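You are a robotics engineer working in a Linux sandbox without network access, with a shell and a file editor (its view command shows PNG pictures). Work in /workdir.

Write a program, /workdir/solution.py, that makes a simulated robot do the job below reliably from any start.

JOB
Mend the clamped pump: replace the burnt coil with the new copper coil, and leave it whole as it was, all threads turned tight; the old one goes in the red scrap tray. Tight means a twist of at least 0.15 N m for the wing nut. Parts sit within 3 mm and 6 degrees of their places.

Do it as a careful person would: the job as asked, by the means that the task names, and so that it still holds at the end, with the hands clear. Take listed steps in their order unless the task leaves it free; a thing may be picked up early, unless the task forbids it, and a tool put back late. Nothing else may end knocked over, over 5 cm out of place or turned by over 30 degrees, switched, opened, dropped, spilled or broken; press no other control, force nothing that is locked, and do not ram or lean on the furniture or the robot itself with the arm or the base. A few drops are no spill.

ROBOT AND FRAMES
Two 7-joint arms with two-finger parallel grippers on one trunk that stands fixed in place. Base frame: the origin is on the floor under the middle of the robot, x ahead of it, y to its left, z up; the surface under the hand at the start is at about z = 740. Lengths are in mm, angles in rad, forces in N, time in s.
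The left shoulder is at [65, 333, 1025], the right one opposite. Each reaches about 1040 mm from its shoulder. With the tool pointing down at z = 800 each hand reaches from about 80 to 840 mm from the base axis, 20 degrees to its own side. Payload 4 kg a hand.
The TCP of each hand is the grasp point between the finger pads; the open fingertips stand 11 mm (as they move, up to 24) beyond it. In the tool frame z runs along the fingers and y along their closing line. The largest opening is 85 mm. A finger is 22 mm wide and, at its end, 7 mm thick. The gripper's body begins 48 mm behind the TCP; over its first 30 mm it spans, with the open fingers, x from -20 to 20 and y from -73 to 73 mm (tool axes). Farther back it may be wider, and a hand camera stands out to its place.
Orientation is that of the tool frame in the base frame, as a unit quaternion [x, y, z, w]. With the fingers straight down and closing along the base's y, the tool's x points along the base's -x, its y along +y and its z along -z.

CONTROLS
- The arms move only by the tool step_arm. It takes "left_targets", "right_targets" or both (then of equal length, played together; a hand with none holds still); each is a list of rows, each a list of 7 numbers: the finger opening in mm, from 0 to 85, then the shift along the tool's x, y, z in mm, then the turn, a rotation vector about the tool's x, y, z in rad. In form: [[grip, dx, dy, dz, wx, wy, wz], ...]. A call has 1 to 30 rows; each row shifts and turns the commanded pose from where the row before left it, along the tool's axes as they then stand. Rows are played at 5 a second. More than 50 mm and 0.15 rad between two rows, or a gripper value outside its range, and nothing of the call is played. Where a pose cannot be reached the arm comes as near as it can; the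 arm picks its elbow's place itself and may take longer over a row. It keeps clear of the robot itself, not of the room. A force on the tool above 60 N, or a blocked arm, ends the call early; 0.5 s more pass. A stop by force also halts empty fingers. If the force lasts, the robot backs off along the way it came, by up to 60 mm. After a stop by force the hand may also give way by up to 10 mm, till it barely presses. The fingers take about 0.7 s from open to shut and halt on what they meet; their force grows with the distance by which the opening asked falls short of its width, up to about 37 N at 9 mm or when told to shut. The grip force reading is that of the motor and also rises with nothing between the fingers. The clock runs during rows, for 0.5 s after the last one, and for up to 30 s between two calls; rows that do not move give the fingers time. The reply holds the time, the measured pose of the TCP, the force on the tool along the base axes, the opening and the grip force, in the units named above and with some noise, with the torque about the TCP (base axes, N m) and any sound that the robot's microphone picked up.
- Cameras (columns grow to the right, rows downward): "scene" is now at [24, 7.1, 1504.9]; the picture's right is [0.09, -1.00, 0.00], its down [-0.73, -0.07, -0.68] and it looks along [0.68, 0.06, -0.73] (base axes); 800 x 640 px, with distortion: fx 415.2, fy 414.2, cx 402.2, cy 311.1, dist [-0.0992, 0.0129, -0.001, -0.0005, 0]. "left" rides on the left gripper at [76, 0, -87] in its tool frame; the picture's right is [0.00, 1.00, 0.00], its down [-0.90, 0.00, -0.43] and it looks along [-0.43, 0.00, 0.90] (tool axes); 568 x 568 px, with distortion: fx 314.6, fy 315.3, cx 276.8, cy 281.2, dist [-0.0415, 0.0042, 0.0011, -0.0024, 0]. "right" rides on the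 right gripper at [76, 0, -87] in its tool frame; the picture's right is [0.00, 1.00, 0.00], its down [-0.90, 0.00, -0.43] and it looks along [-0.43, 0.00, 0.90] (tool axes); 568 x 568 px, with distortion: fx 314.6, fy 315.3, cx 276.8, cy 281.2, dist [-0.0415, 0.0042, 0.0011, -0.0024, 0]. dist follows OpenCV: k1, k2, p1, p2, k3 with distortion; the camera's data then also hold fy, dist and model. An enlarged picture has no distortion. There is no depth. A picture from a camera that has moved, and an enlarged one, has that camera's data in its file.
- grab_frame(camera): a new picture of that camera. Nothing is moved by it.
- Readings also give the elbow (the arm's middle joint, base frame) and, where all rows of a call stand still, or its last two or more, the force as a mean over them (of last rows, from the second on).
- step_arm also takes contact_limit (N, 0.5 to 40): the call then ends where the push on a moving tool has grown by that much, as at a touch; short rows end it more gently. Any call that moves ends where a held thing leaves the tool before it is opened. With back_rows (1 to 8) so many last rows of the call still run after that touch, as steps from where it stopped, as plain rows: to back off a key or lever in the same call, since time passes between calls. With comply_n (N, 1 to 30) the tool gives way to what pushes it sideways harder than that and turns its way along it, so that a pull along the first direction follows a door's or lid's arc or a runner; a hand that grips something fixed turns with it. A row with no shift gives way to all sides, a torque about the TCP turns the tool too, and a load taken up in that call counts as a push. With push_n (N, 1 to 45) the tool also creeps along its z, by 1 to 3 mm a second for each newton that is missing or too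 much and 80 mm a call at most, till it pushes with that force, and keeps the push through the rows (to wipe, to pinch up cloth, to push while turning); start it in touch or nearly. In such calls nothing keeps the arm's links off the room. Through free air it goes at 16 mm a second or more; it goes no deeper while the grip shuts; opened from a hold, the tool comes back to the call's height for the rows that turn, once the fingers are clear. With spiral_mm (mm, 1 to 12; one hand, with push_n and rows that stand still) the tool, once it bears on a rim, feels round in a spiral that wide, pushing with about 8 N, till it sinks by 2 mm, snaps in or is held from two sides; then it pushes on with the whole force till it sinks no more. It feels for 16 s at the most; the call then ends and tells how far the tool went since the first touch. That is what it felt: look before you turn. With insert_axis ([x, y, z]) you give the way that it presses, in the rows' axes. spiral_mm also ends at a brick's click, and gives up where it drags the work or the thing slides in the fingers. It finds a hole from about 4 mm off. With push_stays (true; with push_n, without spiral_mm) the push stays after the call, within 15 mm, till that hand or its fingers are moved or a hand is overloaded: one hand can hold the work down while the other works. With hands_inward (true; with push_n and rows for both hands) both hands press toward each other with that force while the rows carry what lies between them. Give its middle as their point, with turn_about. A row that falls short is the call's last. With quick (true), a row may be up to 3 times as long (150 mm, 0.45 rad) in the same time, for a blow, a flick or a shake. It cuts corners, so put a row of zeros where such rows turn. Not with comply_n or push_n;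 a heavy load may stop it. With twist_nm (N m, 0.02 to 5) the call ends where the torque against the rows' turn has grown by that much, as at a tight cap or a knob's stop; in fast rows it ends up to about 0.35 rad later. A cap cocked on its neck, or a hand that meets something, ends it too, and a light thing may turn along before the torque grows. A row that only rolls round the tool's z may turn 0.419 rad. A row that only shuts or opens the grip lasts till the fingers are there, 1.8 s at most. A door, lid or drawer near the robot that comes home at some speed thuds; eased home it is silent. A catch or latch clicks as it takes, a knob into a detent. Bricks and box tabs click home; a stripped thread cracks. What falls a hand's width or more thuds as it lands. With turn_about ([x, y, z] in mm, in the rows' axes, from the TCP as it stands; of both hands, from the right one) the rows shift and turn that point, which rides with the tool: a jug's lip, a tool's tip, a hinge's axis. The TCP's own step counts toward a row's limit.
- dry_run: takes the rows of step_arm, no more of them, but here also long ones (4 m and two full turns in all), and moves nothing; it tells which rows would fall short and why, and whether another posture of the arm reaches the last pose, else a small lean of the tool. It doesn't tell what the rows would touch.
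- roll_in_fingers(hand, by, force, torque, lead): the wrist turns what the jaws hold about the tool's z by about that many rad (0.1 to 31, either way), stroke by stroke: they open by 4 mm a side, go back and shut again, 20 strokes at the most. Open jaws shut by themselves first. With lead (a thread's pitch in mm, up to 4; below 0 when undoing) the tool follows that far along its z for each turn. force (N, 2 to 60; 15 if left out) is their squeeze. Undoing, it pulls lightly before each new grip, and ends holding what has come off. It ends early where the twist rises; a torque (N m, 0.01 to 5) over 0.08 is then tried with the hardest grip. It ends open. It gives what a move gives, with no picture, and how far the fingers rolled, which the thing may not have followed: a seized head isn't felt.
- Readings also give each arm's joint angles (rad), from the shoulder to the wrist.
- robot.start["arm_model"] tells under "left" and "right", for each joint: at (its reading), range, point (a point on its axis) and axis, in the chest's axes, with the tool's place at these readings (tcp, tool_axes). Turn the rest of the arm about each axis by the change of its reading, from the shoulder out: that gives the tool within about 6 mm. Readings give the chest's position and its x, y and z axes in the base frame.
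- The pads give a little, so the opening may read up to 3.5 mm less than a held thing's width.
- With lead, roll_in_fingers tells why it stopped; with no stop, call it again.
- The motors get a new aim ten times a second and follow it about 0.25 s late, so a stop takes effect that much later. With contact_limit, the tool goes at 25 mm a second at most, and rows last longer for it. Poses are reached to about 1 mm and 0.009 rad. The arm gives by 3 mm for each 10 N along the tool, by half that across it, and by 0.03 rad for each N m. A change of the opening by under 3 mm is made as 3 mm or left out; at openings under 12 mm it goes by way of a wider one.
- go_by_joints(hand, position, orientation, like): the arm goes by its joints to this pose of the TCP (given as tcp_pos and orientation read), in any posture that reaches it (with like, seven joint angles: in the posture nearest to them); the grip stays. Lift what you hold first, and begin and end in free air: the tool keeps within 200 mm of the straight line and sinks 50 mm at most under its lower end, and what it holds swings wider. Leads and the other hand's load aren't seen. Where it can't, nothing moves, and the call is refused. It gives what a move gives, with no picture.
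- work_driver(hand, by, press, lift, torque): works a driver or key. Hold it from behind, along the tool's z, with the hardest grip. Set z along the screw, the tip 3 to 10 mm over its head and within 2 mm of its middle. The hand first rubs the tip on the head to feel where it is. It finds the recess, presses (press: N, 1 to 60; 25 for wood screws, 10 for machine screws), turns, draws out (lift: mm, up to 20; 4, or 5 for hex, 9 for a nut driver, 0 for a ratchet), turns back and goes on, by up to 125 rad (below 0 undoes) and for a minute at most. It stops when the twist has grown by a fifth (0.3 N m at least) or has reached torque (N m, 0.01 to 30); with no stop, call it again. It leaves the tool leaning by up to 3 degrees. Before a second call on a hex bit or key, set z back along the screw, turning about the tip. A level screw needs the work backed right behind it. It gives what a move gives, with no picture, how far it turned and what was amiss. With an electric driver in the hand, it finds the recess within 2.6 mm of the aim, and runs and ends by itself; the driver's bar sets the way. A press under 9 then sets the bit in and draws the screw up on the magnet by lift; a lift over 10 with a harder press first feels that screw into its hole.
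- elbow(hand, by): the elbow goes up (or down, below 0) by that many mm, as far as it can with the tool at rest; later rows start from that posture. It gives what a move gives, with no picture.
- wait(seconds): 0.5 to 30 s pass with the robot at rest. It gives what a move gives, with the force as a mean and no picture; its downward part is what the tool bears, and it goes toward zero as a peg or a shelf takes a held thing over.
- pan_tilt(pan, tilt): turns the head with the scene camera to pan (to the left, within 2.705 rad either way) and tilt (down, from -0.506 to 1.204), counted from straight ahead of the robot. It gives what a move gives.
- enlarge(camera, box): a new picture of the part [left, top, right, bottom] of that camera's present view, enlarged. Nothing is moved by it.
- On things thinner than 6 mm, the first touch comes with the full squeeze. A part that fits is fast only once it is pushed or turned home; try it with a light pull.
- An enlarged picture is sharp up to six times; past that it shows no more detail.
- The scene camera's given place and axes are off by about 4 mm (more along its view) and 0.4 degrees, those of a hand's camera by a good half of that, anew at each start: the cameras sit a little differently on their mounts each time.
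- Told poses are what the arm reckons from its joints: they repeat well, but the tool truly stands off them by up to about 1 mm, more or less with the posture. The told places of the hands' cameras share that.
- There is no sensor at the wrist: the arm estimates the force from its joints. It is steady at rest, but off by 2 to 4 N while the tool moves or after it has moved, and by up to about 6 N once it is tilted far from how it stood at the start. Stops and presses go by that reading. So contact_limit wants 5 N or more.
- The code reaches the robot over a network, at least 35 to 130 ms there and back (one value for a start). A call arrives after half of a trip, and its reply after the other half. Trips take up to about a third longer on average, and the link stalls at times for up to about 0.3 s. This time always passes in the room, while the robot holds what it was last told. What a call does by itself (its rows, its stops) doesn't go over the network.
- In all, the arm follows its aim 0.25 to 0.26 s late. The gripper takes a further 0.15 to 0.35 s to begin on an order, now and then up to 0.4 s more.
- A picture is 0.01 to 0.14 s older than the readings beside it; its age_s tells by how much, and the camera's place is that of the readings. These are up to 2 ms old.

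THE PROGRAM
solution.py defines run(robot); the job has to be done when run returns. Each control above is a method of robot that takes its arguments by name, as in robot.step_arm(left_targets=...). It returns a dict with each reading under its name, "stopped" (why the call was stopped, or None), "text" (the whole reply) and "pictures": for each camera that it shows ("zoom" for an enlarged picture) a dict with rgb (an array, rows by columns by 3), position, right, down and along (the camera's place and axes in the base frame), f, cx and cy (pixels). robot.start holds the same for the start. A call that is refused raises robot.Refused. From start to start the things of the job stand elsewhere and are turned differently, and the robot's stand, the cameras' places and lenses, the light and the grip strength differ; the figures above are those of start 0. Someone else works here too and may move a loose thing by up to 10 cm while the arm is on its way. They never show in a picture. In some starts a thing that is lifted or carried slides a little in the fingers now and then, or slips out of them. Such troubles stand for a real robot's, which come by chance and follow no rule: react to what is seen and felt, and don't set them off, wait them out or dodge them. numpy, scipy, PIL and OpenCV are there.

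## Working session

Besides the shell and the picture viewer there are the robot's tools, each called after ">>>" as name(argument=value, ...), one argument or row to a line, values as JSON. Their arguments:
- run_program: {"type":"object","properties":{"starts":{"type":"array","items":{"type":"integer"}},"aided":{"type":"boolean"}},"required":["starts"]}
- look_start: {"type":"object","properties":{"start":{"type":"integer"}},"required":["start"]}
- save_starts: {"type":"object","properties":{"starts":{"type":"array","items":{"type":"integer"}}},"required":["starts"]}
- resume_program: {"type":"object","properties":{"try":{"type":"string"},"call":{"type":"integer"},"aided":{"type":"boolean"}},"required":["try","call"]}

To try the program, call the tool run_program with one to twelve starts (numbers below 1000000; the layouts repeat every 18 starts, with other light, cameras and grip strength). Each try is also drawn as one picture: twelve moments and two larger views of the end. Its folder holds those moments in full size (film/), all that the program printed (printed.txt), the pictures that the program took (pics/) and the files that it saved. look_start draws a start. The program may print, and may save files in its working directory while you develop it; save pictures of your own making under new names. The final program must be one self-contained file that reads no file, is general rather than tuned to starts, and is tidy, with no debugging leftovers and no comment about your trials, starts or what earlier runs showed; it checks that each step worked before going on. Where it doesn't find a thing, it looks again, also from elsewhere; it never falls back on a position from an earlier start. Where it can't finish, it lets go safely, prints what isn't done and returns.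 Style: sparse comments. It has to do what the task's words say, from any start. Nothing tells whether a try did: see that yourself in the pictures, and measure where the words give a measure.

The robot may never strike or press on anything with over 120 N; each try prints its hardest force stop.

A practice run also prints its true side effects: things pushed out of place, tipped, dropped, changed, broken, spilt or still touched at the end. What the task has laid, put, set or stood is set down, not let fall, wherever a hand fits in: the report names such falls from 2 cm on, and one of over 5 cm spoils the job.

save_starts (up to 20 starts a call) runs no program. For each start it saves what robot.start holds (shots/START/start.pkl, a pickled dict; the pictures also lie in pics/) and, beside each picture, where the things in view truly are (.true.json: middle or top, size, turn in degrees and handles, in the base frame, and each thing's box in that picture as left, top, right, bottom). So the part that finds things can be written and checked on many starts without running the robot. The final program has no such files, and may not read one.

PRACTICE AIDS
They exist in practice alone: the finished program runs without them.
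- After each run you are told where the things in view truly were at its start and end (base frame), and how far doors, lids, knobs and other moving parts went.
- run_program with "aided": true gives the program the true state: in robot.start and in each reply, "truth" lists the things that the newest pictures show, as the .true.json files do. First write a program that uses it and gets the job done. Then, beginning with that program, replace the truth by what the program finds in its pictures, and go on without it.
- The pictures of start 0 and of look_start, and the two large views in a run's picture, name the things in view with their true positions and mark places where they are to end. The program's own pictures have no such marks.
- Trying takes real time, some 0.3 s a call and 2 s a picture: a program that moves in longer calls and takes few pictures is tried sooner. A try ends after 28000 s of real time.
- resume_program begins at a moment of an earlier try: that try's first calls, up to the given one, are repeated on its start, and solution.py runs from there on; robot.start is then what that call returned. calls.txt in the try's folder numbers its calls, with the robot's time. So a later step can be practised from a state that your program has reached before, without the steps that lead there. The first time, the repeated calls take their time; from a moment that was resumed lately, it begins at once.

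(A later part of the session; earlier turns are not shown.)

```bash
cd /workdir && sed -n 1,450p src/4_job.py
```

```text
# ------------------------------------------------------------------- parts

BENCH_LEVEL = 740.0
THREAD_PITCH, THREAD_TURNS, WING = 1.0, 6.1, 3.2
STROKE_END, TIGHT = 1.7, 0.15
SEEN, CLEARLY_SEEN, ATTEMPTS = 0.4, 0.52, 20
FLAT, ASKEW = (4, 4, 0.2, 0.002, 0.002, 0.1), (3, 3, 2.5, 0.07, 0.07, 0.08)
ALONG_X, ALONG_Y = (PI / 2, -PI / 2), (0.0, PI)
HALF_TURN = frame(axes=turn(Z * PI))
PAD = np.array([(x, 0, -z) for x in fan(9, 1.3) for z in np.arange(0.7, 28, 1.3)])


class Grip:
    """A way to hold a part: the fingers shut round a point of it, and their tips reach on by depth.

    Its flaw is a cost for a poor hold; with a low grip the tips touch what the part lies on.
    """

    def __init__(self, width, opening, point, depth, axes, flaw=0.0):
        self.width, self.opening, self.point, self.flaw, self.low = width, opening, point, flaw, False
        self.pose = frame(point - axes[:, 2] * (fingertip(width) - depth), axes)


class Kind:
    """What is known of a sort of part; its sides are the lean and roll, in degrees, of the ways it may lie."""

    def __init__(self, shape, tint, grips=(), sides=(), symmetric=True, body=None):
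        self.shape, self.tint, self.grips = shape, tint, grips
        self.sides = [turn(X * tilt) @ turn(Z * roll) for tilt, roll in np.radians(sides)]
        self.symmetric, self.body = symmetric, body or shape


def usual_grips(width, opening, height, depth, yaws, pitches=(0.0,)):
    return [Grip(width, opening, Z * height, depth, downward(yaw, pitch)) for yaw in yaws for pitch in pitches]


COIL_GRIPS = usual_grips(38, 56, 19, 5, ALONG_X, fan(0.4, 0.2)) + usual_grips(34, 52, 19, 5, ALONG_Y, fan(0.4, 0.2))
KINDS = {
    'tray': Kind(TRAY, 'red', body=TRAY_WALLS),
    'coil': Kind(COIL, 'red', COIL_GRIPS, [(90, 0), (90, 90)], body=COIL_BODY),
    'burnt': Kind(BURNT_COIL, 'dark', COIL_GRIPS, [(90, 0), (90, 90)], body=COIL_BODY),
    'bridge': Kind(BRIDGE, 'blue', usual_grips(34, 56, 4.5, 3, ALONG_X), [(15, 0), (15, 90), (35, 90), (90, 0)]),
    'ring': Kind(RING, 'red', usual_grips(53, 68, 4, 2.5, ALONG_X + ALONG_Y), [(15, 0)]),
    'housing': Kind(HOUSING, 'dark', usual_grips(56, 75, 27, 9, ALONG_X),
                    [(26, 0), (180, 0)] + [(tilt, roll) for tilt in (58, 90, 147) for roll in (75, 90, 105)]),
    'cover': Kind(COVER, 'pale', usual_grips(28, 50, 34, 8, ALONG_X + ALONG_Y),
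                  [(28, 52), (28, 128), (132, 39), (132, 141), (180, 0)]
                  + [(tilt, roll) for tilt in (90, 120) for roll in range(-120, -59, 15)], symmetric=False),
    'nut': Kind(NUT, 'pale', usual_grips(WING, 18, 14, 2.8, ALONG_Y),
                [(90, 0), (90, 17), (90, -17), (105, 0), (120, 0), (68, 38), (68, -38), (46, 90), (180, 0)]),
}


class Part:
    """A loose thing.

    Its seat is in the pump's frame, and entry is how far above that it first meets the pump.
    Its place is 'seat', 'pump' (on it, but not seated), 'bench', 'tray', 'hand' or None (lost).
    """

    def __init__(self, name, kind, seat=None, entry=0.0):
        self.name, self.kind, self.shape = name, KINDS[kind], KINDS[kind].shape
        self.seat, self.entry = frame(seat or (0, 0, 0)), entry
        self.place = 'seat' if seat else None
        self.pose = self.in_hand = self.grip = None
        self.unscrewed, self.slack, self.tried = 0.0, False, []

    @property
    def middle(self):
        return apply(self.pose, self.shape.middle)

    def bottom(self, pose):
        return apply(pose, self.kind.body.points)[:, 2].min()

    def found_at(self, pose, place):
        """Of two poses that look alike, the one that is turned less from the last is taken."""
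        poses = [pose, pose @ HALF_TURN] if self.kind.symmetric else [pose]
        last = pose if self.pose is None else self.pose
        self.pose, self.place = min(poses, key=lambda other: norm(rotvec(inv(last) @ other))), place

    def pinch(self, tips):
        """The grip that comes of shutting the fingers with their tips at a pose; None if it would twist the part."""
        pad, line = apply(tips, PAD), tips[:3, 1]
        faces = [40 - self.kind.body.entry(pad + 40 * s * line, -s * line[None], 0).min(0) for s in BOTH]
        back, front = (face.max() for face in faces)
        if not 2 < back + front < 70:
            return None
        a, b = (PAD[face > face.max() - 0.4] for face in faces)
        if norm(np.maximum(a.min(0) - b.max(0), b.min(0) - a.max(0)).clip(0)) > 0.15 * (back + front):
            return None
        middle = (a.mean(0) + b.mean(0)) * Z / 2 + Y * (front - back) / 2
        breadth = min(np.linalg.eigvalsh(np.cov(patch.T, bias=True))[1] for patch in (a, b))
        flaw = 8 * (breadth < 0.3) + 6 / np.sqrt(min(len(a), len(b))) + norm(apply(tips, middle) - self.shape.middle) / 15
        return Grip(back + front, round(back + front + 12), apply(tips, middle), -middle[2], tips[:3, :3], flaw)

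    def makeshift_grip(self, point, axes):
        """The deepest grip at a point of the part, with the tool at these axes; None if it is no good."""
        up, floor = self.pose[2, :3], self.bottom(self.pose)
        sag = np.abs(up @ axes[:, :2]) @ (11, self.shape.radius / 2 + 10)
        depth = min(10, (apply(self.pose, point)[2] - floor - sag - 0.3) / -(up @ axes[:, 2]))
        grip = self.pinch(frame(point + depth * axes[:, 2], axes))
        if grip is None:
            return None
        hands = [hand_shape(opening, False) for opening in (round(grip.width + 3), grip.opening)]
        height = min(apply(self.pose @ grip.pose, hand.points)[:, 2].min() for hand in hands) - floor
        points = apply(inv(grip.pose), self.kind.body.points[:800])
        grip.low = height < 1.2
        return grip if height > 0 and all(hand.gaps(points).min() > 0 for hand in hands) else None

    def makeshift_grips(self):
        """Grips at any slant, for a part that lies on its side, far away or hemmed in."""
        axes, rounds = self.pose[:3, :3], [turn(Z * angle) for angle in np.arange(24) * PI / 12]
        lines = [axes @ spin @ X for spin in rounds]
        if lean(self.pose) > 0.3:
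            lines += [spin @ unit(np.cross(Z, axes[:, 2])) for spin in rounds]
        grips = []
        for line in (line for line in lines if abs(line[2]) < 0.62):
            across = unit(np.cross(Z, line))
            for pitch, share in itertools.product(fan(0.75, 0.25), (0.4, 0.8, 1.1, 1.45)):
                tool = axes.T @ np.c_[across, line, np.cross(across, line)] @ turn(Y * pitch)
                grips.append(self.makeshift_grip(Z * share * self.shape.middle[2], tool))
        return [grip for grip in grips if grip]

    def stance(self, in_hand):
        """How the part stands when it is let go: as nearly upright as the hand can tip it."""
        angle = slant(inv(in_hand)) * (abs(in_hand[1, 2]) < 0.7)
        axes = downward(0, np.clip(angle, -0.6, np.clip(angle - 0.3, 0.6, 1.15))) @ in_hand[:3, :3]
        pose = frame(axes=turn(-Z * heading(axes)) @ axes if lean(axes) > 0.25 else np.eye(3))
        return raised(pose, -self.bottom(pose))

    def drawback(self, grip):
        """The cost of a grip that is poor, leaves the part leaning, or is like one that has been tried."""
        alike = sum(norm(rotvec(inv(old.pose) @ grip.pose)) < 0.4 for old in self.tried)
        angle = lean(self.stance(inv(grip.pose)))
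        return grip.flaw + min(10 * angle, 6 + 2.5 * angle) + 1.5 * alike

    def held_well(self):
        slide = self.grip.pose @ self.in_hand
        return norm(apply(slide, self.grip.point) - self.grip.point) < 9 and norm(rotvec(slide)) < 0.2


# --------------------------------------------------------------------- job

class Job:
    def __init__(self, robot):
        self.robot, self.troubles = robot, (Failure, Mishap, robot.Refused)
        self.arms = [Arm(robot, 'left'), Arm(robot, 'right')]
        self.scene = Camera(robot, 'scene')
        self.nuts = [Part('right wing nut', 'nut', (0, -STUD_Y, 118), 9),
                     Part('left wing nut', 'nut', (0, STUD_Y, 118), 9)]
        self.cover = Part('cover', 'cover', (0, 0, 112), 15)
        self.ring = Part('seal ring', 'ring', (0, 0, 104.3), 21)
        self.housing = Part('rotor housing', 'housing', (0, 0, 73), 31)
        self.bridge = Part('terminal bridge', 'bridge', (0, 0, 62), 28)
        self.burnt = Part('burnt coil', 'burnt', (0, -LEG_Y, 24), 66)
        self.sound = Part('sound coil', 'coil', (0, LEG_Y, 24))
        self.new = Part('new coil', 'coil', entry=66)
        self.tray = Part('scrap tray', 'tray')
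        self.parts = [*self.nuts, self.cover, self.housing, self.bridge, self.burnt, self.sound, self.new, self.tray]
        self.pump = self.bare = self.clutter = None
        self.level = BENCH_LEVEL
        self.assemblies = {}

    # ---- what is where

    def assembly(self, without=None):
        """The stand with the parts that sit on it, as one shape; the nuts are left out."""
        seated = [p for p in self.parts if p.place == 'seat' and p is not without and p not in self.nuts]
        key = tuple((p.name, p.seat[1, 3]) for p in seated)
        if key not in self.assemblies:
            self.assemblies[key] = joined([(STAND, np.eye(4))] + [(p.shape, p.seat) for p in seated])
        return self.assemblies[key]

    def loose(self, without=None):
        return [(p.kind.body, p.pose) for p in self.parts if p is not without and p.pose is not None
                and p.place is not None and (p.place != 'seat' or p in self.nuts)]

    def others(self, part=None):
        return self.loose(part) + ([] if self.pump is None else [(self.assembly(part), self.pump)])

    def set_pump(self, pose):
        self.pump = pose
        for part in self.parts:
            if part.place == 'seat':
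                part.pose = raised(pose @ part.seat, THREAD_PITCH * part.unscrewed)

    def over_pump(self, points):
        return (np.abs(apply(inv(self.pump), points)[..., :2]) < (55, 85)).all(-1)

    def floor(self, points):
        """The height of what lies under points: the bench, the pump's plate or the tray's floor."""
        height = self.level + PLATE * self.over_pump(points)
        if self.tray.place is None:
            return height
        return height + TRAY_FLOOR * (np.abs(apply(inv(self.tray.pose), points)[..., :2]) < (60, 45)).all(-1)

    def standing(self, part, pose):
        floor = self.level if part is self.tray else self.floor(apply(pose, part.shape.middle))
        return raised(pose, floor - part.bottom(pose))

    def clearance(self, pose):
        """How far a part has to be lifted from a pose to be free of the pump."""
        return (self.level + STUD_TOP + 8 - pose[2, 3]) * self.over_pump(pose[:3, 3])

    def shot(self, arm, point=None, radius=None):
        return arm.camera.shot(point, radius, [arm.body()])

    # ---- seeing

    def candidates(self, wide, part, tried):
        """Where a picture has a part's colour; new things on what was bare bench come first."""
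        around = (self.pump if part.pose is None else part.pose)[:2, 3]
        height, radius = self.level + max(part.shape.middle[2], PLATE + 1), part.shape.radius
        plan = Plan(wide, height)
        mask = tinted(plan.rgb, part.kind.tint) & plan.shown & (norm(Plan.POINTS - around, axis=2) < 480)
        for shift in grid(3, 4):
            points = np.c_[Plan.POINTS[mask], np.full(mask.sum(), height)] + shift
            mask[mask] = ~wide.blocked(points, self.others(part))

        def doubt(place):
            return (norm(place - around) + 250 * (not self.bare[Plan.cells(place)])
                    + 200 * sum(norm(place - old) < radius for old in tried))

        return [np.r_[place, height] for place in sorted(plan.patches(mask, 1.2 * radius, 0.08), key=doubt)[:7]]

    def fit(self, shot, part, poses, shifts, step, play, keep=4):
        """Match a part; if its two ends differ, the other way round is tried too."""
        best = match(shot, part.shape, poses, shifts, step, play, self.others(part), keep=keep)
        if not part.kind.symmetric:
            other = match(shot, part.shape, [best[1] @ HALF_TURN], grid(1, 1), step, play, self.others(part), keep=1)
            best = max(best, other, key=rank)
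        return best

    def hunt(self, camera, blockers, part, tried):
        """Look closely at the likely places of a part; gives the merit and the pose of the best fit."""
        radius, step = part.shape.radius, max(1.5, part.shape.radius / 20)
        turns = np.arange(0, 2 * PI, 2 * step / radius)
        upright = (turns[turns < PI] if part.kind.symmetric else turns, [np.eye(3)])
        stances = [(FLAT, *upright)]
        if part.pose is not None and part.kind.sides:
            stances += [(ASKEW, *upright), (ASKEW, turns, part.kind.sides)]
        best = (0.0, None)
        for point in self.candidates(camera.shot(blockers=blockers), part, tried):
            tried.append(point[:2])
            shot = camera.shot(point, 1.6 * radius + 25, blockers)
            shifts = grid(0.5 * radius + 15, step)
            shifts[:, 2] = (self.floor(point + shifts) - self.floor(point)) * (part is not self.tray)
            for play, angles, sides in stances:
                if best[0] < 0.72:
                    poses = [self.standing(part, frame(point, turn(Z * angle) @ side) @ frame(-part.shape.middle))
                             for angle in angles for side in sides]
                    best = max(best, self.fit(shot, part, poses, shifts, step, play, keep=8), key=rank)
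            if best[0] > CLEARLY_SEEN:
                break
        return best

    def hover(self, arm, roll=0.0):
        self.bring(arm)
        self.travel(arm, arm.within_reach(arm.facing(apply(self.pump, 200 * Z), roll * arm.sign)))

    def hunt_on_pump(self, arm, part):
        """Look for a part on or over its seat, where it may sit askew."""
        self.hover(arm, 1.5)
        self.refit_pump(arm)
        seat = self.pump @ part.seat
        middle = apply(seat, part.shape.middle)
        shot = self.shot(arm, middle + Z * part.entry / 2, part.shape.radius + part.entry / 2 + 15)
        turns = fan(0.35, 0.07) if part in (self.cover, self.housing) else fan(PI / 2, 0.12)
        poses = [nudged(spun(seat, angle), 0, tilt, middle) for tilt in grid(0.24, 0.12) for angle in turns]
        shifts = np.concatenate([grid(8, 2) + Z * height for height in np.arange(-2, part.entry + 5, 2)])
        return self.fit(shot, part, poses, shifts, 2.0, ASKEW, keep=12)

    def search(self, part):
        """Find a part that isn't where it was thought to be, from one place after another."""
        around = self.pump if part.pose is None else part.pose
        offsets = [(0, 0), (-110, 0), (90, 0), (0, 200), (0, -200), (-200, 250), (-200, -250), (100, 160), (100, -160)]
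        part.place, best, tried = None, (SEEN, None, None), []
        for i, offset in enumerate(offsets[2 * (part.pose is None):]):
            point = np.r_[around[:2, 3] + offset, self.level + 250]
            arm = min(self.arms, key=lambda a: norm(point - a.shoulder) + 200 * a.resting - 1e4 * bool(a.load))
            self.bring(arm)
            if not arm.load:
                arm.open_to(85.0)
            if i == 0 and part.pose is not None and part.entry and apart(around, self.pump @ part.seat) < 60:
                best = max(best, (*self.hunt_on_pump(arm, part), 'pump'), key=rank)
            if best[0] < CLEARLY_SEEN:
                self.travel(arm, arm.within_reach(arm.facing(point, (0, 1.3, -1.3)[i % 3])))
                best = max(best, (*self.hunt(arm.camera, [arm.body()], part, tried), 'bench'), key=rank)
            if best[0] > CLEARLY_SEEN:
                break
        if best[1] is None:
            raise Failure(f'the {part.name} is nowhere to be seen')
        part.found_at(*best[1:])
        if part not in self.nuts and self.seated(part):
            part.place = 'seat'

    def seated(self, part):
        offset = inv(self.pump @ part.seat) @ part.pose
        yaw = wrap(2 * heading(offset)) / 2 if part.kind.symmetric else heading(offset)
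        return norm(offset[:3, 3]) < 2.5 and lean(offset) < 0.05 and (abs(yaw) < 0.1 or part is self.ring)

    def find_pump(self):
        shape = self.assembly()
        plan = Plan(self.scene.shot(), self.level + 10)
        for place in sorted(plan.patches(tinted(plan.rgb, 'blue'), 130, 0.08), key=lambda p: norm(p - (600, 0)))[:10]:
            shot = self.scene.shot(np.r_[place, self.level + 60], 170)
            poses = [frame((*place, self.level), turn(Z * angle)) for angle in np.arange(0, 2 * PI, PI / 30)]
            merit, pose = match(shot, shape, poses, grid(65, 3.5), 3.5, (5, 5, 2, 0.003, 0.003, 0.1), keep=6)
            if merit > SEEN:
                return pose
        return None

    def survey(self):
        for arm in self.arms:
            self.rest(arm)
        pan, tilt = self.robot.start['head pan, tilt']
        for swing in (0, 0.5, -0.5, 1.0, -1.0):
            if swing:
                self.robot.pan_tilt(pan=pan + swing, tilt=tilt)
            pose = self.find_pump()
            if pose is not None:
                break
        else:
            raise Failure('the pump is nowhere to be seen')
        self.set_pump(pose)
        wide = self.scene.shot()
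        plan = Plan(wide, self.level)
        self.bare = cv2.medianBlur(plan.bare(self.pump[:3, 3] - 150 * X).astype(np.uint8), 3)
        for part in (self.tray, self.new):
            merit, pose = self.hunt(self.scene, [], part, [])
            if merit > SEEN:
                part.found_at(pose, 'bench')
        self.clutter = (self.bare == 0) & plan.shown & (norm(Plan.POINTS - self.pump[:2, 3], axis=2) < 550)
        points = np.c_[Plan.POINTS[self.clutter], np.full(self.clutter.sum(), self.level)]
        self.clutter[self.clutter] = ~wide.blocked(points, self.others())
        for part in (self.tray, self.new):
            if part.place is None:
                self.search(part)

    def calibrate(self, arm):
        """Learn how the hand's camera sits from views of the pump from all sides."""
        arm.open_to(85.0)
        shape, shots = self.assembly(), []
        middle = apply(self.pump, 85 * Z)
        for roll, pitch in ((1.8, 0), (0, 0), (-1.8, 0), (-2.2, -0.5)):
            tool = arm.facing(middle, roll * arm.sign) @ frame(axes=turn(Y * pitch))
            camera = tool @ HAND_CAMERA
            tool = frame(middle - 250 * camera[:3, 2] - camera[:3, 3]) @ tool
            self.travel(arm, arm.within_reach(raised(tool, max(0, self.headroom(arm, tool)))))
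            arm.play(STILL)
            shots.append(self.shot(arm, middle, 125))
            poses = [spun(self.pump, angle) for angle in (0, -0.05, 0.05)]
            merit, pose = match(shots[-1], shape, poses, grid(16, 2), 2, (4, 4, 3, 0.003, 0.003, 0.05), self.loose())
            if merit < 0.8 * SEEN:
                raise Mishap('the pump does not show as it should')
            self.set_pump(pose)
        for shot in shots:
            shot.blockers += self.loose()
        arm.camera.mount, pose = calibrate(shots, shape, self.pump)
        self.set_pump(levelled(pose))
        self.level, arm.calibrated = pose[2, 3], True

    def refit_pump(self, arm, without=None):
        """The arm's error changes with its posture, so the pump is measured anew before work on it."""
        shot = self.shot(arm, apply(self.pump, 60 * Z), 115)
        shape = self.assembly(without)
        others = self.loose() + ([(without.shape, without.pose)] if without and without.place == 'seat' else [])
        pose = refine(shot, shape, self.pump, (1.5, 1.5, 0.05, 0, 0, 0.003), 2.5, others)
        if agreement(shot, shape, pose, others) > SEEN:
            self.set_pump(frame(np.r_[pose[:2, 3], self.level], pose[:3, :3]))

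    def look(self, arm, part):
        """Measure a part from where the hand is; False where it isn't there."""
        if part.place == 'seat':
            self.refit_pump(arm, part)
        shot = self.shot(arm, part.middle, part.shape.radius + 18)

        def near(pose, turns, reach, step, play):
            return self.fit(shot, part, [spun(pose, angle) for angle in turns], grid(reach, step), step, play)

        if part.place == 'seat' and part in self.nuts:
            best = near(part.pose, np.arange(0, PI, 0.08), 1, 1, (0.5, 0.5, 0.5, 0.005, 0.005, 0.1))
        elif part.place == 'seat':
            best = near(part.pose, [0], 3, 1, (1, 1, 0.5, 0.01, 0.01, 0.03))
        elif part.place == 'pump':
            best = near(part.pose, [0], 4, 1, ASKEW)
        else:
            best = (0.0, None)
            if lean(part.pose) < 0.3:
                best = near(self.standing(part, levelled(part.pose)), fan(0.3, 0.075), 15, 1.5, FLAT)
            if best[0] < 0.6 or lean(part.pose) > 0.03:
                merit, pose = near(part.pose, fan(0.3, 0.075), 15, 1.5, ASKEW)
                settled = self.standing(part, pose)
                best = max(best, (0.9 * merit, settled if abs(settled[2, 3] - pose[2, 3]) < 1.5 else pose), key=rank)
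        if best[0] > SEEN:
            part.pose = best[1]
        return best[0] > SEEN

    def look_at_load(self, arm):
        """Measure how the part lies in the fingers, where it may have slid or turned; True if it shows clearly."""
        part, axes = arm.load, arm.pose[:3, :3]
        if part in self.nuts:  # the pads hide it
            return True
        gripped = arm.pose @ inv(part.grip.pose)
        shot = self.shot(arm, apply(gripped, part.shape.middle) + 8 * axes[:, 2], part.shape.radius + 18)
        shifts = grid(21, 1.5, axes[:, 0], axes[:, 2]) + 10 * axes[:, 2]
        twists = fan(0.25, 0.05) if part in (self.cover, self.housing) else [0]
        best = (SEEN, None)
        for spins in ([(0, a, b) for a in fan(0.25, 0.06) for b in twists], np.outer(fan(1.6, 0.06), Y)):
            poses = [nudged(gripped, 0, axes @ spin, apply(gripped, part.grip.point)) for spin in spins]
            fit = match(shot, part.shape, poses, shifts, 1.5, (1, 0.4, 1, 0.01, 0.03, 0.03), (), axes, keep=10)
            best = max(best, fit, key=rank)
            if best[0] > CLEARLY_SEEN:
                break
        if best[1] is not None:
            part.pose, part.in_hand = best[1], inv(arm.pose) @ best[1]
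        return best[0] > CLEARLY_SEEN

    # ---- getting about

    def headroom(self, arm, tool):
        """How far a tool pose has to be raised for the hand and its load to pass over the pump."""
        lowest = apply(tool, hand_shape(round(min(arm.width, 85))).points)[:, 2].min()
        if arm.load:
            lowest = min(lowest, apply(tool @ arm.load.in_hand, arm.load.shape.points)[:, 2].min())
        return self.level + (self.assembly().points[:, 2].max() if self.pump is not None else 200) + 12 - lowest

    def travel(self, arm, target):
        """Go to a pose by a way that leads over all things on the bench, with room for a load to slide."""
        way = [target]
        if apart(arm.pose, target) + 80 * norm(rotvec(inv(arm.pose) @ target)) > 15:
            up, down = (Z * max(0, self.headroom(arm, pose) + 18 * bool(arm.load)) for pose in (arm.pose, target))
            way = [arm.toward(arm.pose, up), arm.within_reach(frame(up) @ arm.pose),
                   arm.within_reach(frame(down) @ target), arm.toward(target, down), target]
        for pose in way:
            if arm.error(pose) > 4:
                low = self.headroom(arm, pose) > 1 and pose[2, 3] < arm.pose[2, 3]
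                arm.move(pose, 15.0 if low else 25.0 if arm.load else 40.0)
        arm.settle(target, 3.0)

    def rise(self, arm):
        if self.pump is not None:
            lift = max(0, self.headroom(arm, arm.pose))
            self.travel(arm, arm.toward(arm.pose, Z * lift))
            self.travel(arm, arm.within_reach(raised(arm.pose, max(0, self.headroom(arm, arm.pose)) + 70)))

    def rest(self, arm):
        if not arm.resting:
```

```bash
cd /workdir && sed -n 451,900p src/4_job.py
```

```text
            self.rise(arm)
            arm.jump(arm.facing(np.array([270, 520 * arm.sign, self.level + 340]), 0.0))
            arm.resting = True

    def bring(self, arm):
        """Make an arm ready for work, with the other one out of its way."""
        for other in self.arms:
            if other is not arm:
                self.rest(other)
        if not arm.load and (arm.resting or abs(arm.joints[2]) > 0.7):
            self.rise(arm)
            arm.jump(arm.facing(np.r_[self.pump[:2, 3] - (150, -60 * arm.sign), self.level + 290], 0.0))
        if not arm.calibrated:
            self.calibrate(arm)

    # ---- planning

    def spots(self, part):
        """Costs and poses of free places on the bench, if it can be off the ways of other loads."""
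        radius, hub = part.shape.radius, self.pump[:2, 3]

        def distance(pose):
            return norm(Plan.POINTS - pose[:2, 3], axis=2)

        def room(mask):
            return cv2.distanceTransform(np.uint8(mask), cv2.DIST_L2, 5) * Plan.CELL

        free = (room(self.bare) > radius + 30) & (distance(self.pump) > 150 + radius) & (distance(self.pump) < 450)
        cost = (distance(self.pump @ part.seat) / 100 + np.maximum(0, 120 - room(~self.clutter)) / 40
                + np.maximum(0, Plan.POINTS[..., 0] - hub[0] + 40) / 40)
        for shape, pose in self.loose(part):
            free &= distance(pose) > radius + shape.radius + 35
            way = unit(pose[:2, 3] - hub)
            along, aside = (Plan.POINTS - hub) @ way, (Plan.POINTS - hub) @ (way[1], -way[0])
            cost += 0.8 * ((along > 0) & (np.abs(aside) < 0.7 * (radius + shape.radius)) & (apart(pose, self.pump) > 90))
            if lean(pose) > 0.3 or part.place == 'bench':
                cost += np.maximum(0, 160 - distance(pose)) / 40
        places = []
        while free.any() and len(places) < 16:
            places.append((cost[free].min(), Plan.POINTS[free][np.argmin(cost[free])]))
            free &= norm(Plan.POINTS - places[-1][1], axis=2) > 55
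        return [(cost + 0.2 * abs(angle), frame((*place, self.level), turn(Z * (heading(self.pump) + angle))))
                for cost, place in places for angle in np.arange(-3, 5) * PI / 4]

    def goals(self, part, place):
        """Costs and poses that would do for a part at a place."""
        if place == 'seat':
            count = 8 if part in (*self.nuts, self.ring) else 2 if part is self.new else 1
            return [(0.0, spun(self.pump @ part.seat, 2 * PI * i / count)) for i in range(count)]
        if place == 'tray':
            return [(norm(offset) / 20, self.tray.pose @ frame(offset + TRAY_FLOOR * Z, turn(Z * angle)))
                    for offset in grid(15, 15) for angle in np.arange(12) * PI / 6]
        return self.spots(part)

    def strain(self, arm, part, grip, tool, pose):
        """The cost of holding a part at a pose with the tool at another; infinite where that can't be done."""
        stations = [tool, tool @ frame(-45 * Z), raised(tool, max(self.clearance(pose), 45))]
        postures = [arm.posture(station) for station in stations]
        if tool[2, 2] > -0.3 or any(joints is None for joints in postures) or (arm.wrist(tool) + arm.shoulder)[0] < 250:
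            return np.inf
        hand = hand_shape(grip.opening)
        points = apply(tool, hand.points)
        room = np.min(points[:, 2] + 0.1 * hand.points[:, 2].clip(-120, 0)) - self.level + 4
        for (shape, at), station in itertools.product(self.others(part), stations[:1 + (tool[2, 2] > -0.95)]):
            near = apply(inv(at) @ station, hand.points)
            near = near[norm(near - shape.middle, axis=1) < shape.radius + 25]
            if len(near) and room > 1:
                room = min(room, shape.gaps(near).min(), hand.gaps(apply(inv(station) @ at, shape.points[:1200])).min())
        if room < 1:
            return np.inf
        return (max(0, max(norm(arm.wrist(station)) for station in stations) - 705) / 12
                + 2 * max(0, abs(postures[0][6]) - 2.2) + 3 * np.arccos(min(1, -tool[2, 2])) + max(0, 5 - room) / 4
                + 15 * np.mean(self.clutter[Plan.cells(points)] & (points[:, 2] < self.level + 160)))

    def best_goal(self, arm, part, grip, in_hand, goals, limit=np.inf):
        stance, best = part.stance(in_hand), (limit, None)
        for cost, goal in sorted(goals, key=rank):
            if cost < best[0]:
                goal = goal @ stance
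                best = min(best, (cost + self.strain(arm, part, grip, goal @ inv(in_hand), goal), goal), key=rank)
        return best

    def plan(self, part, grips, goals):
        """The arm and the grip that bring a part to one of the goals most easily, or None."""
        starts = [(self.strain(arm, part, grip, part.pose @ grip.pose, part.pose) + drawback
                   + arm.resting + 2 * (not arm.calibrated), arm, grip)
                  for grip, drawback in zip(grips, map(part.drawback, grips)) for arm in self.arms]
        least, choice = np.inf, None
        for i, (cost, arm, grip) in enumerate(sorted(starts, key=rank)):
            if cost < least and (i < 24 or not choice):
                rest, goal = self.best_goal(arm, part, grip, inv(grip.pose), goals, least - cost)
                if goal is not None:
                    least, choice = cost + rest, (arm, grip)
        return choice

    def relays(self, part, place):
        """Places on the bench, the cheaper where an arm that serves the goal can take the part from them."""
        goals = self.goals(part, place)
        arms = [arm for arm in self.arms if any(
            self.best_goal(arm, part, grip, inv(grip.pose), goals)[1] is not None for grip in part.kind.grips)]
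        return [(cost + 10 * all(norm(arm.wrist(frame(pose[:3, 3] + 100 * Z, downward(0)))) > 690 for arm in arms), pose)
                for cost, pose in self.spots(part)]

    # ---- handling

    def shut_on(self, arm, part, grip):
        arm.open_to(0.0)
        if abs(arm.width - grip.width) > (5 if grip.flaw and grip.width > 8 else 2.5):
            arm.open_to(grip.opening)
            arm.back_off()
            raise Mishap(f'the fingers missed the {part.name}')
        arm.load, part.grip, part.in_hand = part, grip, inv(grip.pose)

    def approach(self, arm, part, grip):
        """Go up to a part and measure it; False where it lies so differently that a new plan is due."""
        self.bring(arm)
        expected, tool = part.pose.copy(), part.pose @ grip.pose
        arm.open_to(grip.opening)
        self.travel(arm, arm.toward(tool, -70 * tool[:3, 2]))
        if self.look(arm, part):
            return apart(part.pose, expected) < 12
        self.search(part)
        return False

    def take(self, arm, part, grip):
        """Grip a part and lift it; tells whether that was done."""
        if not self.approach(arm, part, grip):
            return False
        if grip.flaw:
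            part.tried.append(grip)
        if part in self.nuts and apart(part.pose, self.pump @ part.seat) < 3:
            self.unscrew(arm, part)
        else:
            tool = raised(part.pose @ grip.pose, 2 * grip.low)
            arm.settle(tool @ frame(-42 * Z), contact_limit=12)
            arm.move(tool, 8.0, contact_limit=10)
            arm.settle(tool, 0.6 if grip.low else 1.2, contact_limit=10)
            if grip.low:
                arm.play(arm.rows_by(-8 * Z, 1), contact_limit=7)
                arm.play(arm.rows_by(Z * (0.2 + fingertip(grip.width) - fingertip(grip.opening)), 2))
            self.shut_on(arm, part, grip)
        part.place = 'hand'
        if arm.play(arm.rows_by(Z * max(self.clearance(part.pose), 15), 5.0), contact_limit=20):
            raise Mishap(f'the {part.name} caught on something')
        return True

    def lower(self, arm, goal, limit):
        """Let the load down till it bears; tells how far above its goal it then is."""
        arm.play(arm.rows_by(Z * (goal[2, 3] - 4 - arm.load.pose[2, 3]), 2.5), contact_limit=limit)
        return arm.load.pose[2, 3] - goal[2, 3]

    def feel_in(self, arm, goal):
        """Feel round for the way in; tells how far above its goal the load then is."""
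        arm.play(STILL * 5, push_n=7, spiral_mm=4, insert_axis=(-Z @ arm.pose[:3, :3]).tolist())
        return arm.load.pose[2, 3] - goal[2, 3]

    def let_go(self, arm, place):
        part = arm.load
        part.place = place if lean(part.pose) < 0.5 else None
        part.pose = levelled(part.pose)
        arm.open_to(part.grip.opening)
        arm.back_off()

    def aim(self, arm, goals):
        part = arm.load
        goal = self.best_goal(arm, part, part.grip, part.in_hand, goals)[1]
        if goal is None:
            raise Mishap(f'the {part.name} cannot be brought to its place in this grip')
        return goal

    def set_down(self, arm, goals, place):
        part = arm.load
        goal = self.aim(arm, goals)
        self.travel(arm, arm.toward(goal @ inv(part.in_hand), Z * (70 if place == 'tray' else 40)))
        self.look_at_load(arm)
        if place == 'tray':
            if not self.look(arm, self.tray):
                self.search(self.tray)
            goal = self.aim(arm, self.goals(part, place))
            self.travel(arm, arm.toward(goal @ inv(part.in_hand), Z * 45))
        elif not part.held_well():
            goal = self.aim(arm, self.spots(part))
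            self.travel(arm, arm.toward(goal @ inv(part.in_hand), Z * 20))
        arm.settle(raised(goal, 10) @ inv(part.in_hand), 2.0, contact_limit=8)
        if self.lower(arm, goal, 5) > 3 and self.lower(arm, goal, 9) > 5:
            self.bare[norm(Plan.POINTS - goal[:2, 3], axis=2) < 30] = 0
            raise Mishap(f'something lies where the {part.name} was to go')
        self.let_go(arm, place)
        if part.place is None or not self.look(arm, part):
            self.search(part)

    def line_up(self, arm, goal):
        """Bring the load to just above where it enters the pump; gives the goal as it is seen from there."""
        part = arm.load
        seat = inv(self.pump) @ goal
        above = raised(goal, self.level + STUD_TOP + 10 - goal[2, 3]) @ inv(part.in_hand)
        self.travel(arm, arm.toward(above, Z * 20))
        if not self.look_at_load(arm) or not part.held_well():
            raise Mishap(f'the {part.name} has shifted in the fingers')
        self.refit_pump(arm)
        goal = self.pump @ seat
        arm.settle(raised(goal, self.level + STUD_TOP + 6 - goal[2, 3]) @ inv(part.in_hand), 1.5, contact_limit=8)
        arm.settle(raised(goal, part.entry + 5) @ inv(part.in_hand), 0.5, contact_limit=8)
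        return goal

    def insert(self, arm):
        part = arm.load
        goal = self.line_up(arm, self.aim(arm, self.goals(part, 'seat')))
        gap = self.lower(arm, goal, 6)
        for _ in range(3):
            if gap > 1.5 and apart(part.pose, goal) < 4:
                gap = self.feel_in(arm, goal)
        if gap > 3 or apart(part.pose, goal) > 4:
            arm.play(arm.rows_by(Z * (part.entry + 10 - gap), 5.0), contact_limit=25)
            raise Mishap(f'the {part.name} did not go home')
        self.let_go(arm, 'seat')
        part.pose = goal
        if not self.look(arm, part):
            self.search(part)

    # ---- wing nuts

    def grip_wings(self, arm, nut, way):
        """Take a nut on its stud afresh; tells how far the wrist can then turn it that way."""
        pose = frame(np.r_[nut.pose[:2, 3], self.level + nut.seat[2, 3] + THREAD_PITCH * max(nut.unscrewed, 0)],
                     turn(Z * heading(nut.pose)))
        options = [(arm.sign * joints[6], grip) for grip in nut.kind.grips
                   for joints in [arm.posture(pose @ grip.pose)] if joints is not None]
        if not options:
            raise Mishap('a wing nut is out of reach')
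        roll, grip = min(options, key=lambda item: way * item[0])
        tool = pose @ grip.pose
        arm.open_to(grip.opening)
        back = sum(row[5] for row in arm.rows_to(tool, 40))
        arm.play(arm.rows_by(Z * (tool[2, 3] + 14 - arm.pose[2, 3]), 20) + STILL + arm.rows_round(back))
        arm.settle(raised(tool, 14), 1.0)
        arm.move(tool, 5.0, contact_limit=10)
        self.shut_on(arm, nut, grip)
        return STROKE_END - way * roll

    def turn_nut(self, arm, angle, step, **options):
        nut, before = arm.load, arm.pose
        stopped = arm.play(arm.rows_round(angle, step), **options)
        turned = angle_about(-Z, before[:3, 0], arm.pose[:3, 0])
        nut.unscrewed -= (angle / 2 + wrap(turned - angle / 2)) / (2 * PI)
        return stopped

    def comes_off(self, arm):
        """Pull lightly at the held nut."""
        height = arm.pose[2, 3]
        arm.play(arm.rows_by(4 * Z, 2) + STILL)
        return arm.pose[2, 3] - height > 1.8

    def end_stroke(self, arm, start):
        """Let a nut go; half a turn has led the hand to the other side of the stud."""
        nut = arm.load
        arm.open_to(nut.grip.opening)
        nut.pose[:2, 3] = (start[:2, 3] + arm.pose[:2, 3]) / 2

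    def unscrew(self, arm, nut):
        nut.slack = True
        while nut.unscrewed < 2 * THREAD_TURNS:
            room = self.grip_wings(arm, nut, -1)
            start = arm.pose
            self.turn_nut(arm, -room, 0.3)
            if nut.unscrewed > THREAD_TURNS / 2 and self.comes_off(arm):
                return
            self.end_stroke(arm, start)
        raise Failure(f'the {nut.name} does not come off')

    def start_thread(self, arm):
        nut = arm.load
        goal = raised(self.pump @ nut.seat, THREAD_PITCH * THREAD_TURNS)
        tool = arm.facing((goal @ inv(nut.in_hand))[:3, 3], -STROKE_END)
        goal = self.line_up(arm, spun(goal, heading(tool @ nut.in_hand) - heading(goal)))
        for _ in range(3):
            gap = self.lower(arm, goal, 5)
            if gap > 1.5:
                gap = self.feel_in(arm, goal)
            if not -2 < gap < 6 or apart(nut.pose, goal) > 4.5:
                break
            nut.unscrewed, start = THREAD_TURNS, arm.pose
            self.turn_nut(arm, PI, 0.2, push_n=4)
            if not self.comes_off(arm):
                nut.slack = True
                return self.let_go(arm, 'seat')
            arm.move(raised(start, 5))
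        arm.play(arm.rows_by(12 * Z, 4))
        raise Mishap(f'the {nut.name} did not take on its thread')

    def stroke(self, arm, nut):
        """Turn a nut on as far as the wrist goes; True once it twists back hard enough to part the fingers."""
        if nut.unscrewed < -2:
            raise Failure(f'the {nut.name} does not get tight')
        room = self.grip_wings(arm, nut, 1)
        start, snug, parted = arm.pose, arm.width, False
        while room > 0.05:
            near, before = nut.unscrewed < 0.6, nut.unscrewed
            self.turn_nut(arm, min(room, 0.25 if near else PI / 2), 0.07 if near else 0.3, twist_nm=0.6)
            room -= max(0.05, 2 * PI * (before - nut.unscrewed))
            if arm.width > snug + (0.2 if parted else 1.2):
                return True
            parted = arm.width > snug + 0.2
        self.end_stroke(arm, start)
        return False

    def tighten(self, nut):
        """Turn a started nut tight; False if no hand can get at it."""
        choice = self.plan(nut, nut.kind.grips, self.goals(nut, 'seat'))
        if choice is None:
            return False
        arm, grip = choice
        while self.approach(arm, nut, grip) and nut.place == 'seat':
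            while not self.stroke(arm, nut):
                pass
            loaded = arm.moment[2]
            arm.open_to(grip.opening)
            twist = loaded - arm.moment[2]
            if twist > 2 * TIGHT:
                arm.back_off()
                if nut.unscrewed > 1.5:  # it binds too early
                    return self.carry(nut, 'bench')
                nut.slack, nut.unscrewed = False, 0.0
                print(f'The {nut.name} is tight at {twist:.2f} N m.')
                break
        return True

    # ---- the whole

    def carry(self, part, place):
        """Move a part to a place, or to the bench where no one grip serves both ends; False if none serves."""
        goals = self.goals(part, place)
        choice = self.plan(part, part.kind.grips, goals) if lean(part.pose) < 0.7 else None
        if choice is None:
            grips = part.makeshift_grips()
            choice = self.plan(part, grips, goals) if place == 'tray' else None
        if choice is None:
            place, goals = 'bench', self.relays(part, place)
            choice = self.plan(part, part.kind.grips + grips, goals)
        if choice is None:
            return False
        arm, grip = choice
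        if self.take(arm, part, grip):
            if place != 'seat':
                self.set_down(arm, goals, place)
            elif part in self.nuts:
                self.start_thread(arm)
            else:
                self.insert(arm)
        return True

    def make_room(self, part):
        """Move the nearest loose part away from one that no hand can get at; else doubt what was seen."""
        around = [p for p in self.parts if p.place in ('bench', 'pump') and p not in (part, self.tray)
                  and apart(p.pose, part.pose) < p.shape.radius + 110]
        if not any(self.carry(p, 'bench') for p in sorted(around, key=lambda p: apart(p.pose, part.pose))):
            part.place = None
            raise Mishap(f'no hand can get at the {part.name}')

    def free_hands(self):
        for arm in self.arms:
            if arm.load and arm.load.place == 'seat':
                self.let_go(arm, 'seat')
            elif arm.load:
                self.set_down(arm, self.spots(arm.load), 'bench')

    def deliver(self, part, place):
        for _ in range(ATTEMPTS):
            try:
                self.free_hands()
                for lost in self.parts:
                    if lost.place is None:
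                        self.search(lost)
                if part.place == place and not (place == 'seat' and part.slack):
                    return part.tried.clear()
                if not (self.tighten(part) if part.place == place else self.carry(part, place)):
                    self.make_room(part)
            except Mishap as mishap:
                print(f'Trying again: {mishap}.')
        raise Failure(f'the {part.name} could not be brought to its place')

    def tell_coils(self):
        """See which of the two bared coils is the burnt one."""
        arm = min(self.arms, key=lambda a: a.resting)
        self.hover(arm)
        shot = self.shot(arm, apply(self.pump, 50 * Z), 70)
        shares = [shot.tint_share(COIL, part.pose, self.others(part)) for part in (self.burnt, self.sound)]
        if shares[0] > shares[1]:
            self.burnt.seat, self.sound.seat = self.sound.seat, self.burnt.seat
            self.set_pump(self.pump)
        self.new.seat = self.burnt.seat

    def check_ring(self):
        """The seal ring rides on the housing, but a fall may have shaken it off."""
        arm = min(self.arms, key=lambda a: a.resting)
        self.hover(arm, 1.5)
        self.ring.pose = self.pump @ self.ring.seat
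        if not (self.look(arm, self.ring) and self.seated(self.ring)):
            self.ring.place = None
            self.parts.append(self.ring)
            self.deliver(self.ring, 'seat')

    def steps(self):
        def moves(words, parts, place):
            return [(f'{words} the {part.name}', functools.partial(self.deliver, part, place)) for part in parts]

        return [('find the things', self.survey),
                *moves('take off', [*self.nuts, self.cover, self.housing, self.bridge], 'bench'),
                ('tell which coil is burnt', self.tell_coils),
                *moves('scrap', [self.burnt], 'tray'),
                *moves('fit', [self.new, self.bridge, self.housing], 'seat'),
                ('check the seal ring', self.check_ring),
                *moves('fit', [self.cover, *self.nuts], 'seat')]

    def withdraw(self):
        """Leave with empty hands, whatever has happened."""
        for _ in range(3):
            with contextlib.suppress(*self.troubles):
                self.free_hands()
        for arm in self.arms:
            with contextlib.suppress(*self.troubles):
                if arm.load:
                    self.lower(arm, frame(Z * self.level), 6)
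                    self.let_go(arm, None)
            with contextlib.suppress(*self.troubles):
                self.rest(arm)


def run(robot):
    job = Job(robot)
    steps = job.steps()
    try:
        while steps:
            steps[0][1]()
            steps.pop(0)
    except job.troubles as trouble:
        print(f'Stopped: {trouble}. Not done: {"; ".join(name for name, _ in steps)}.')
    job.withdraw()
```

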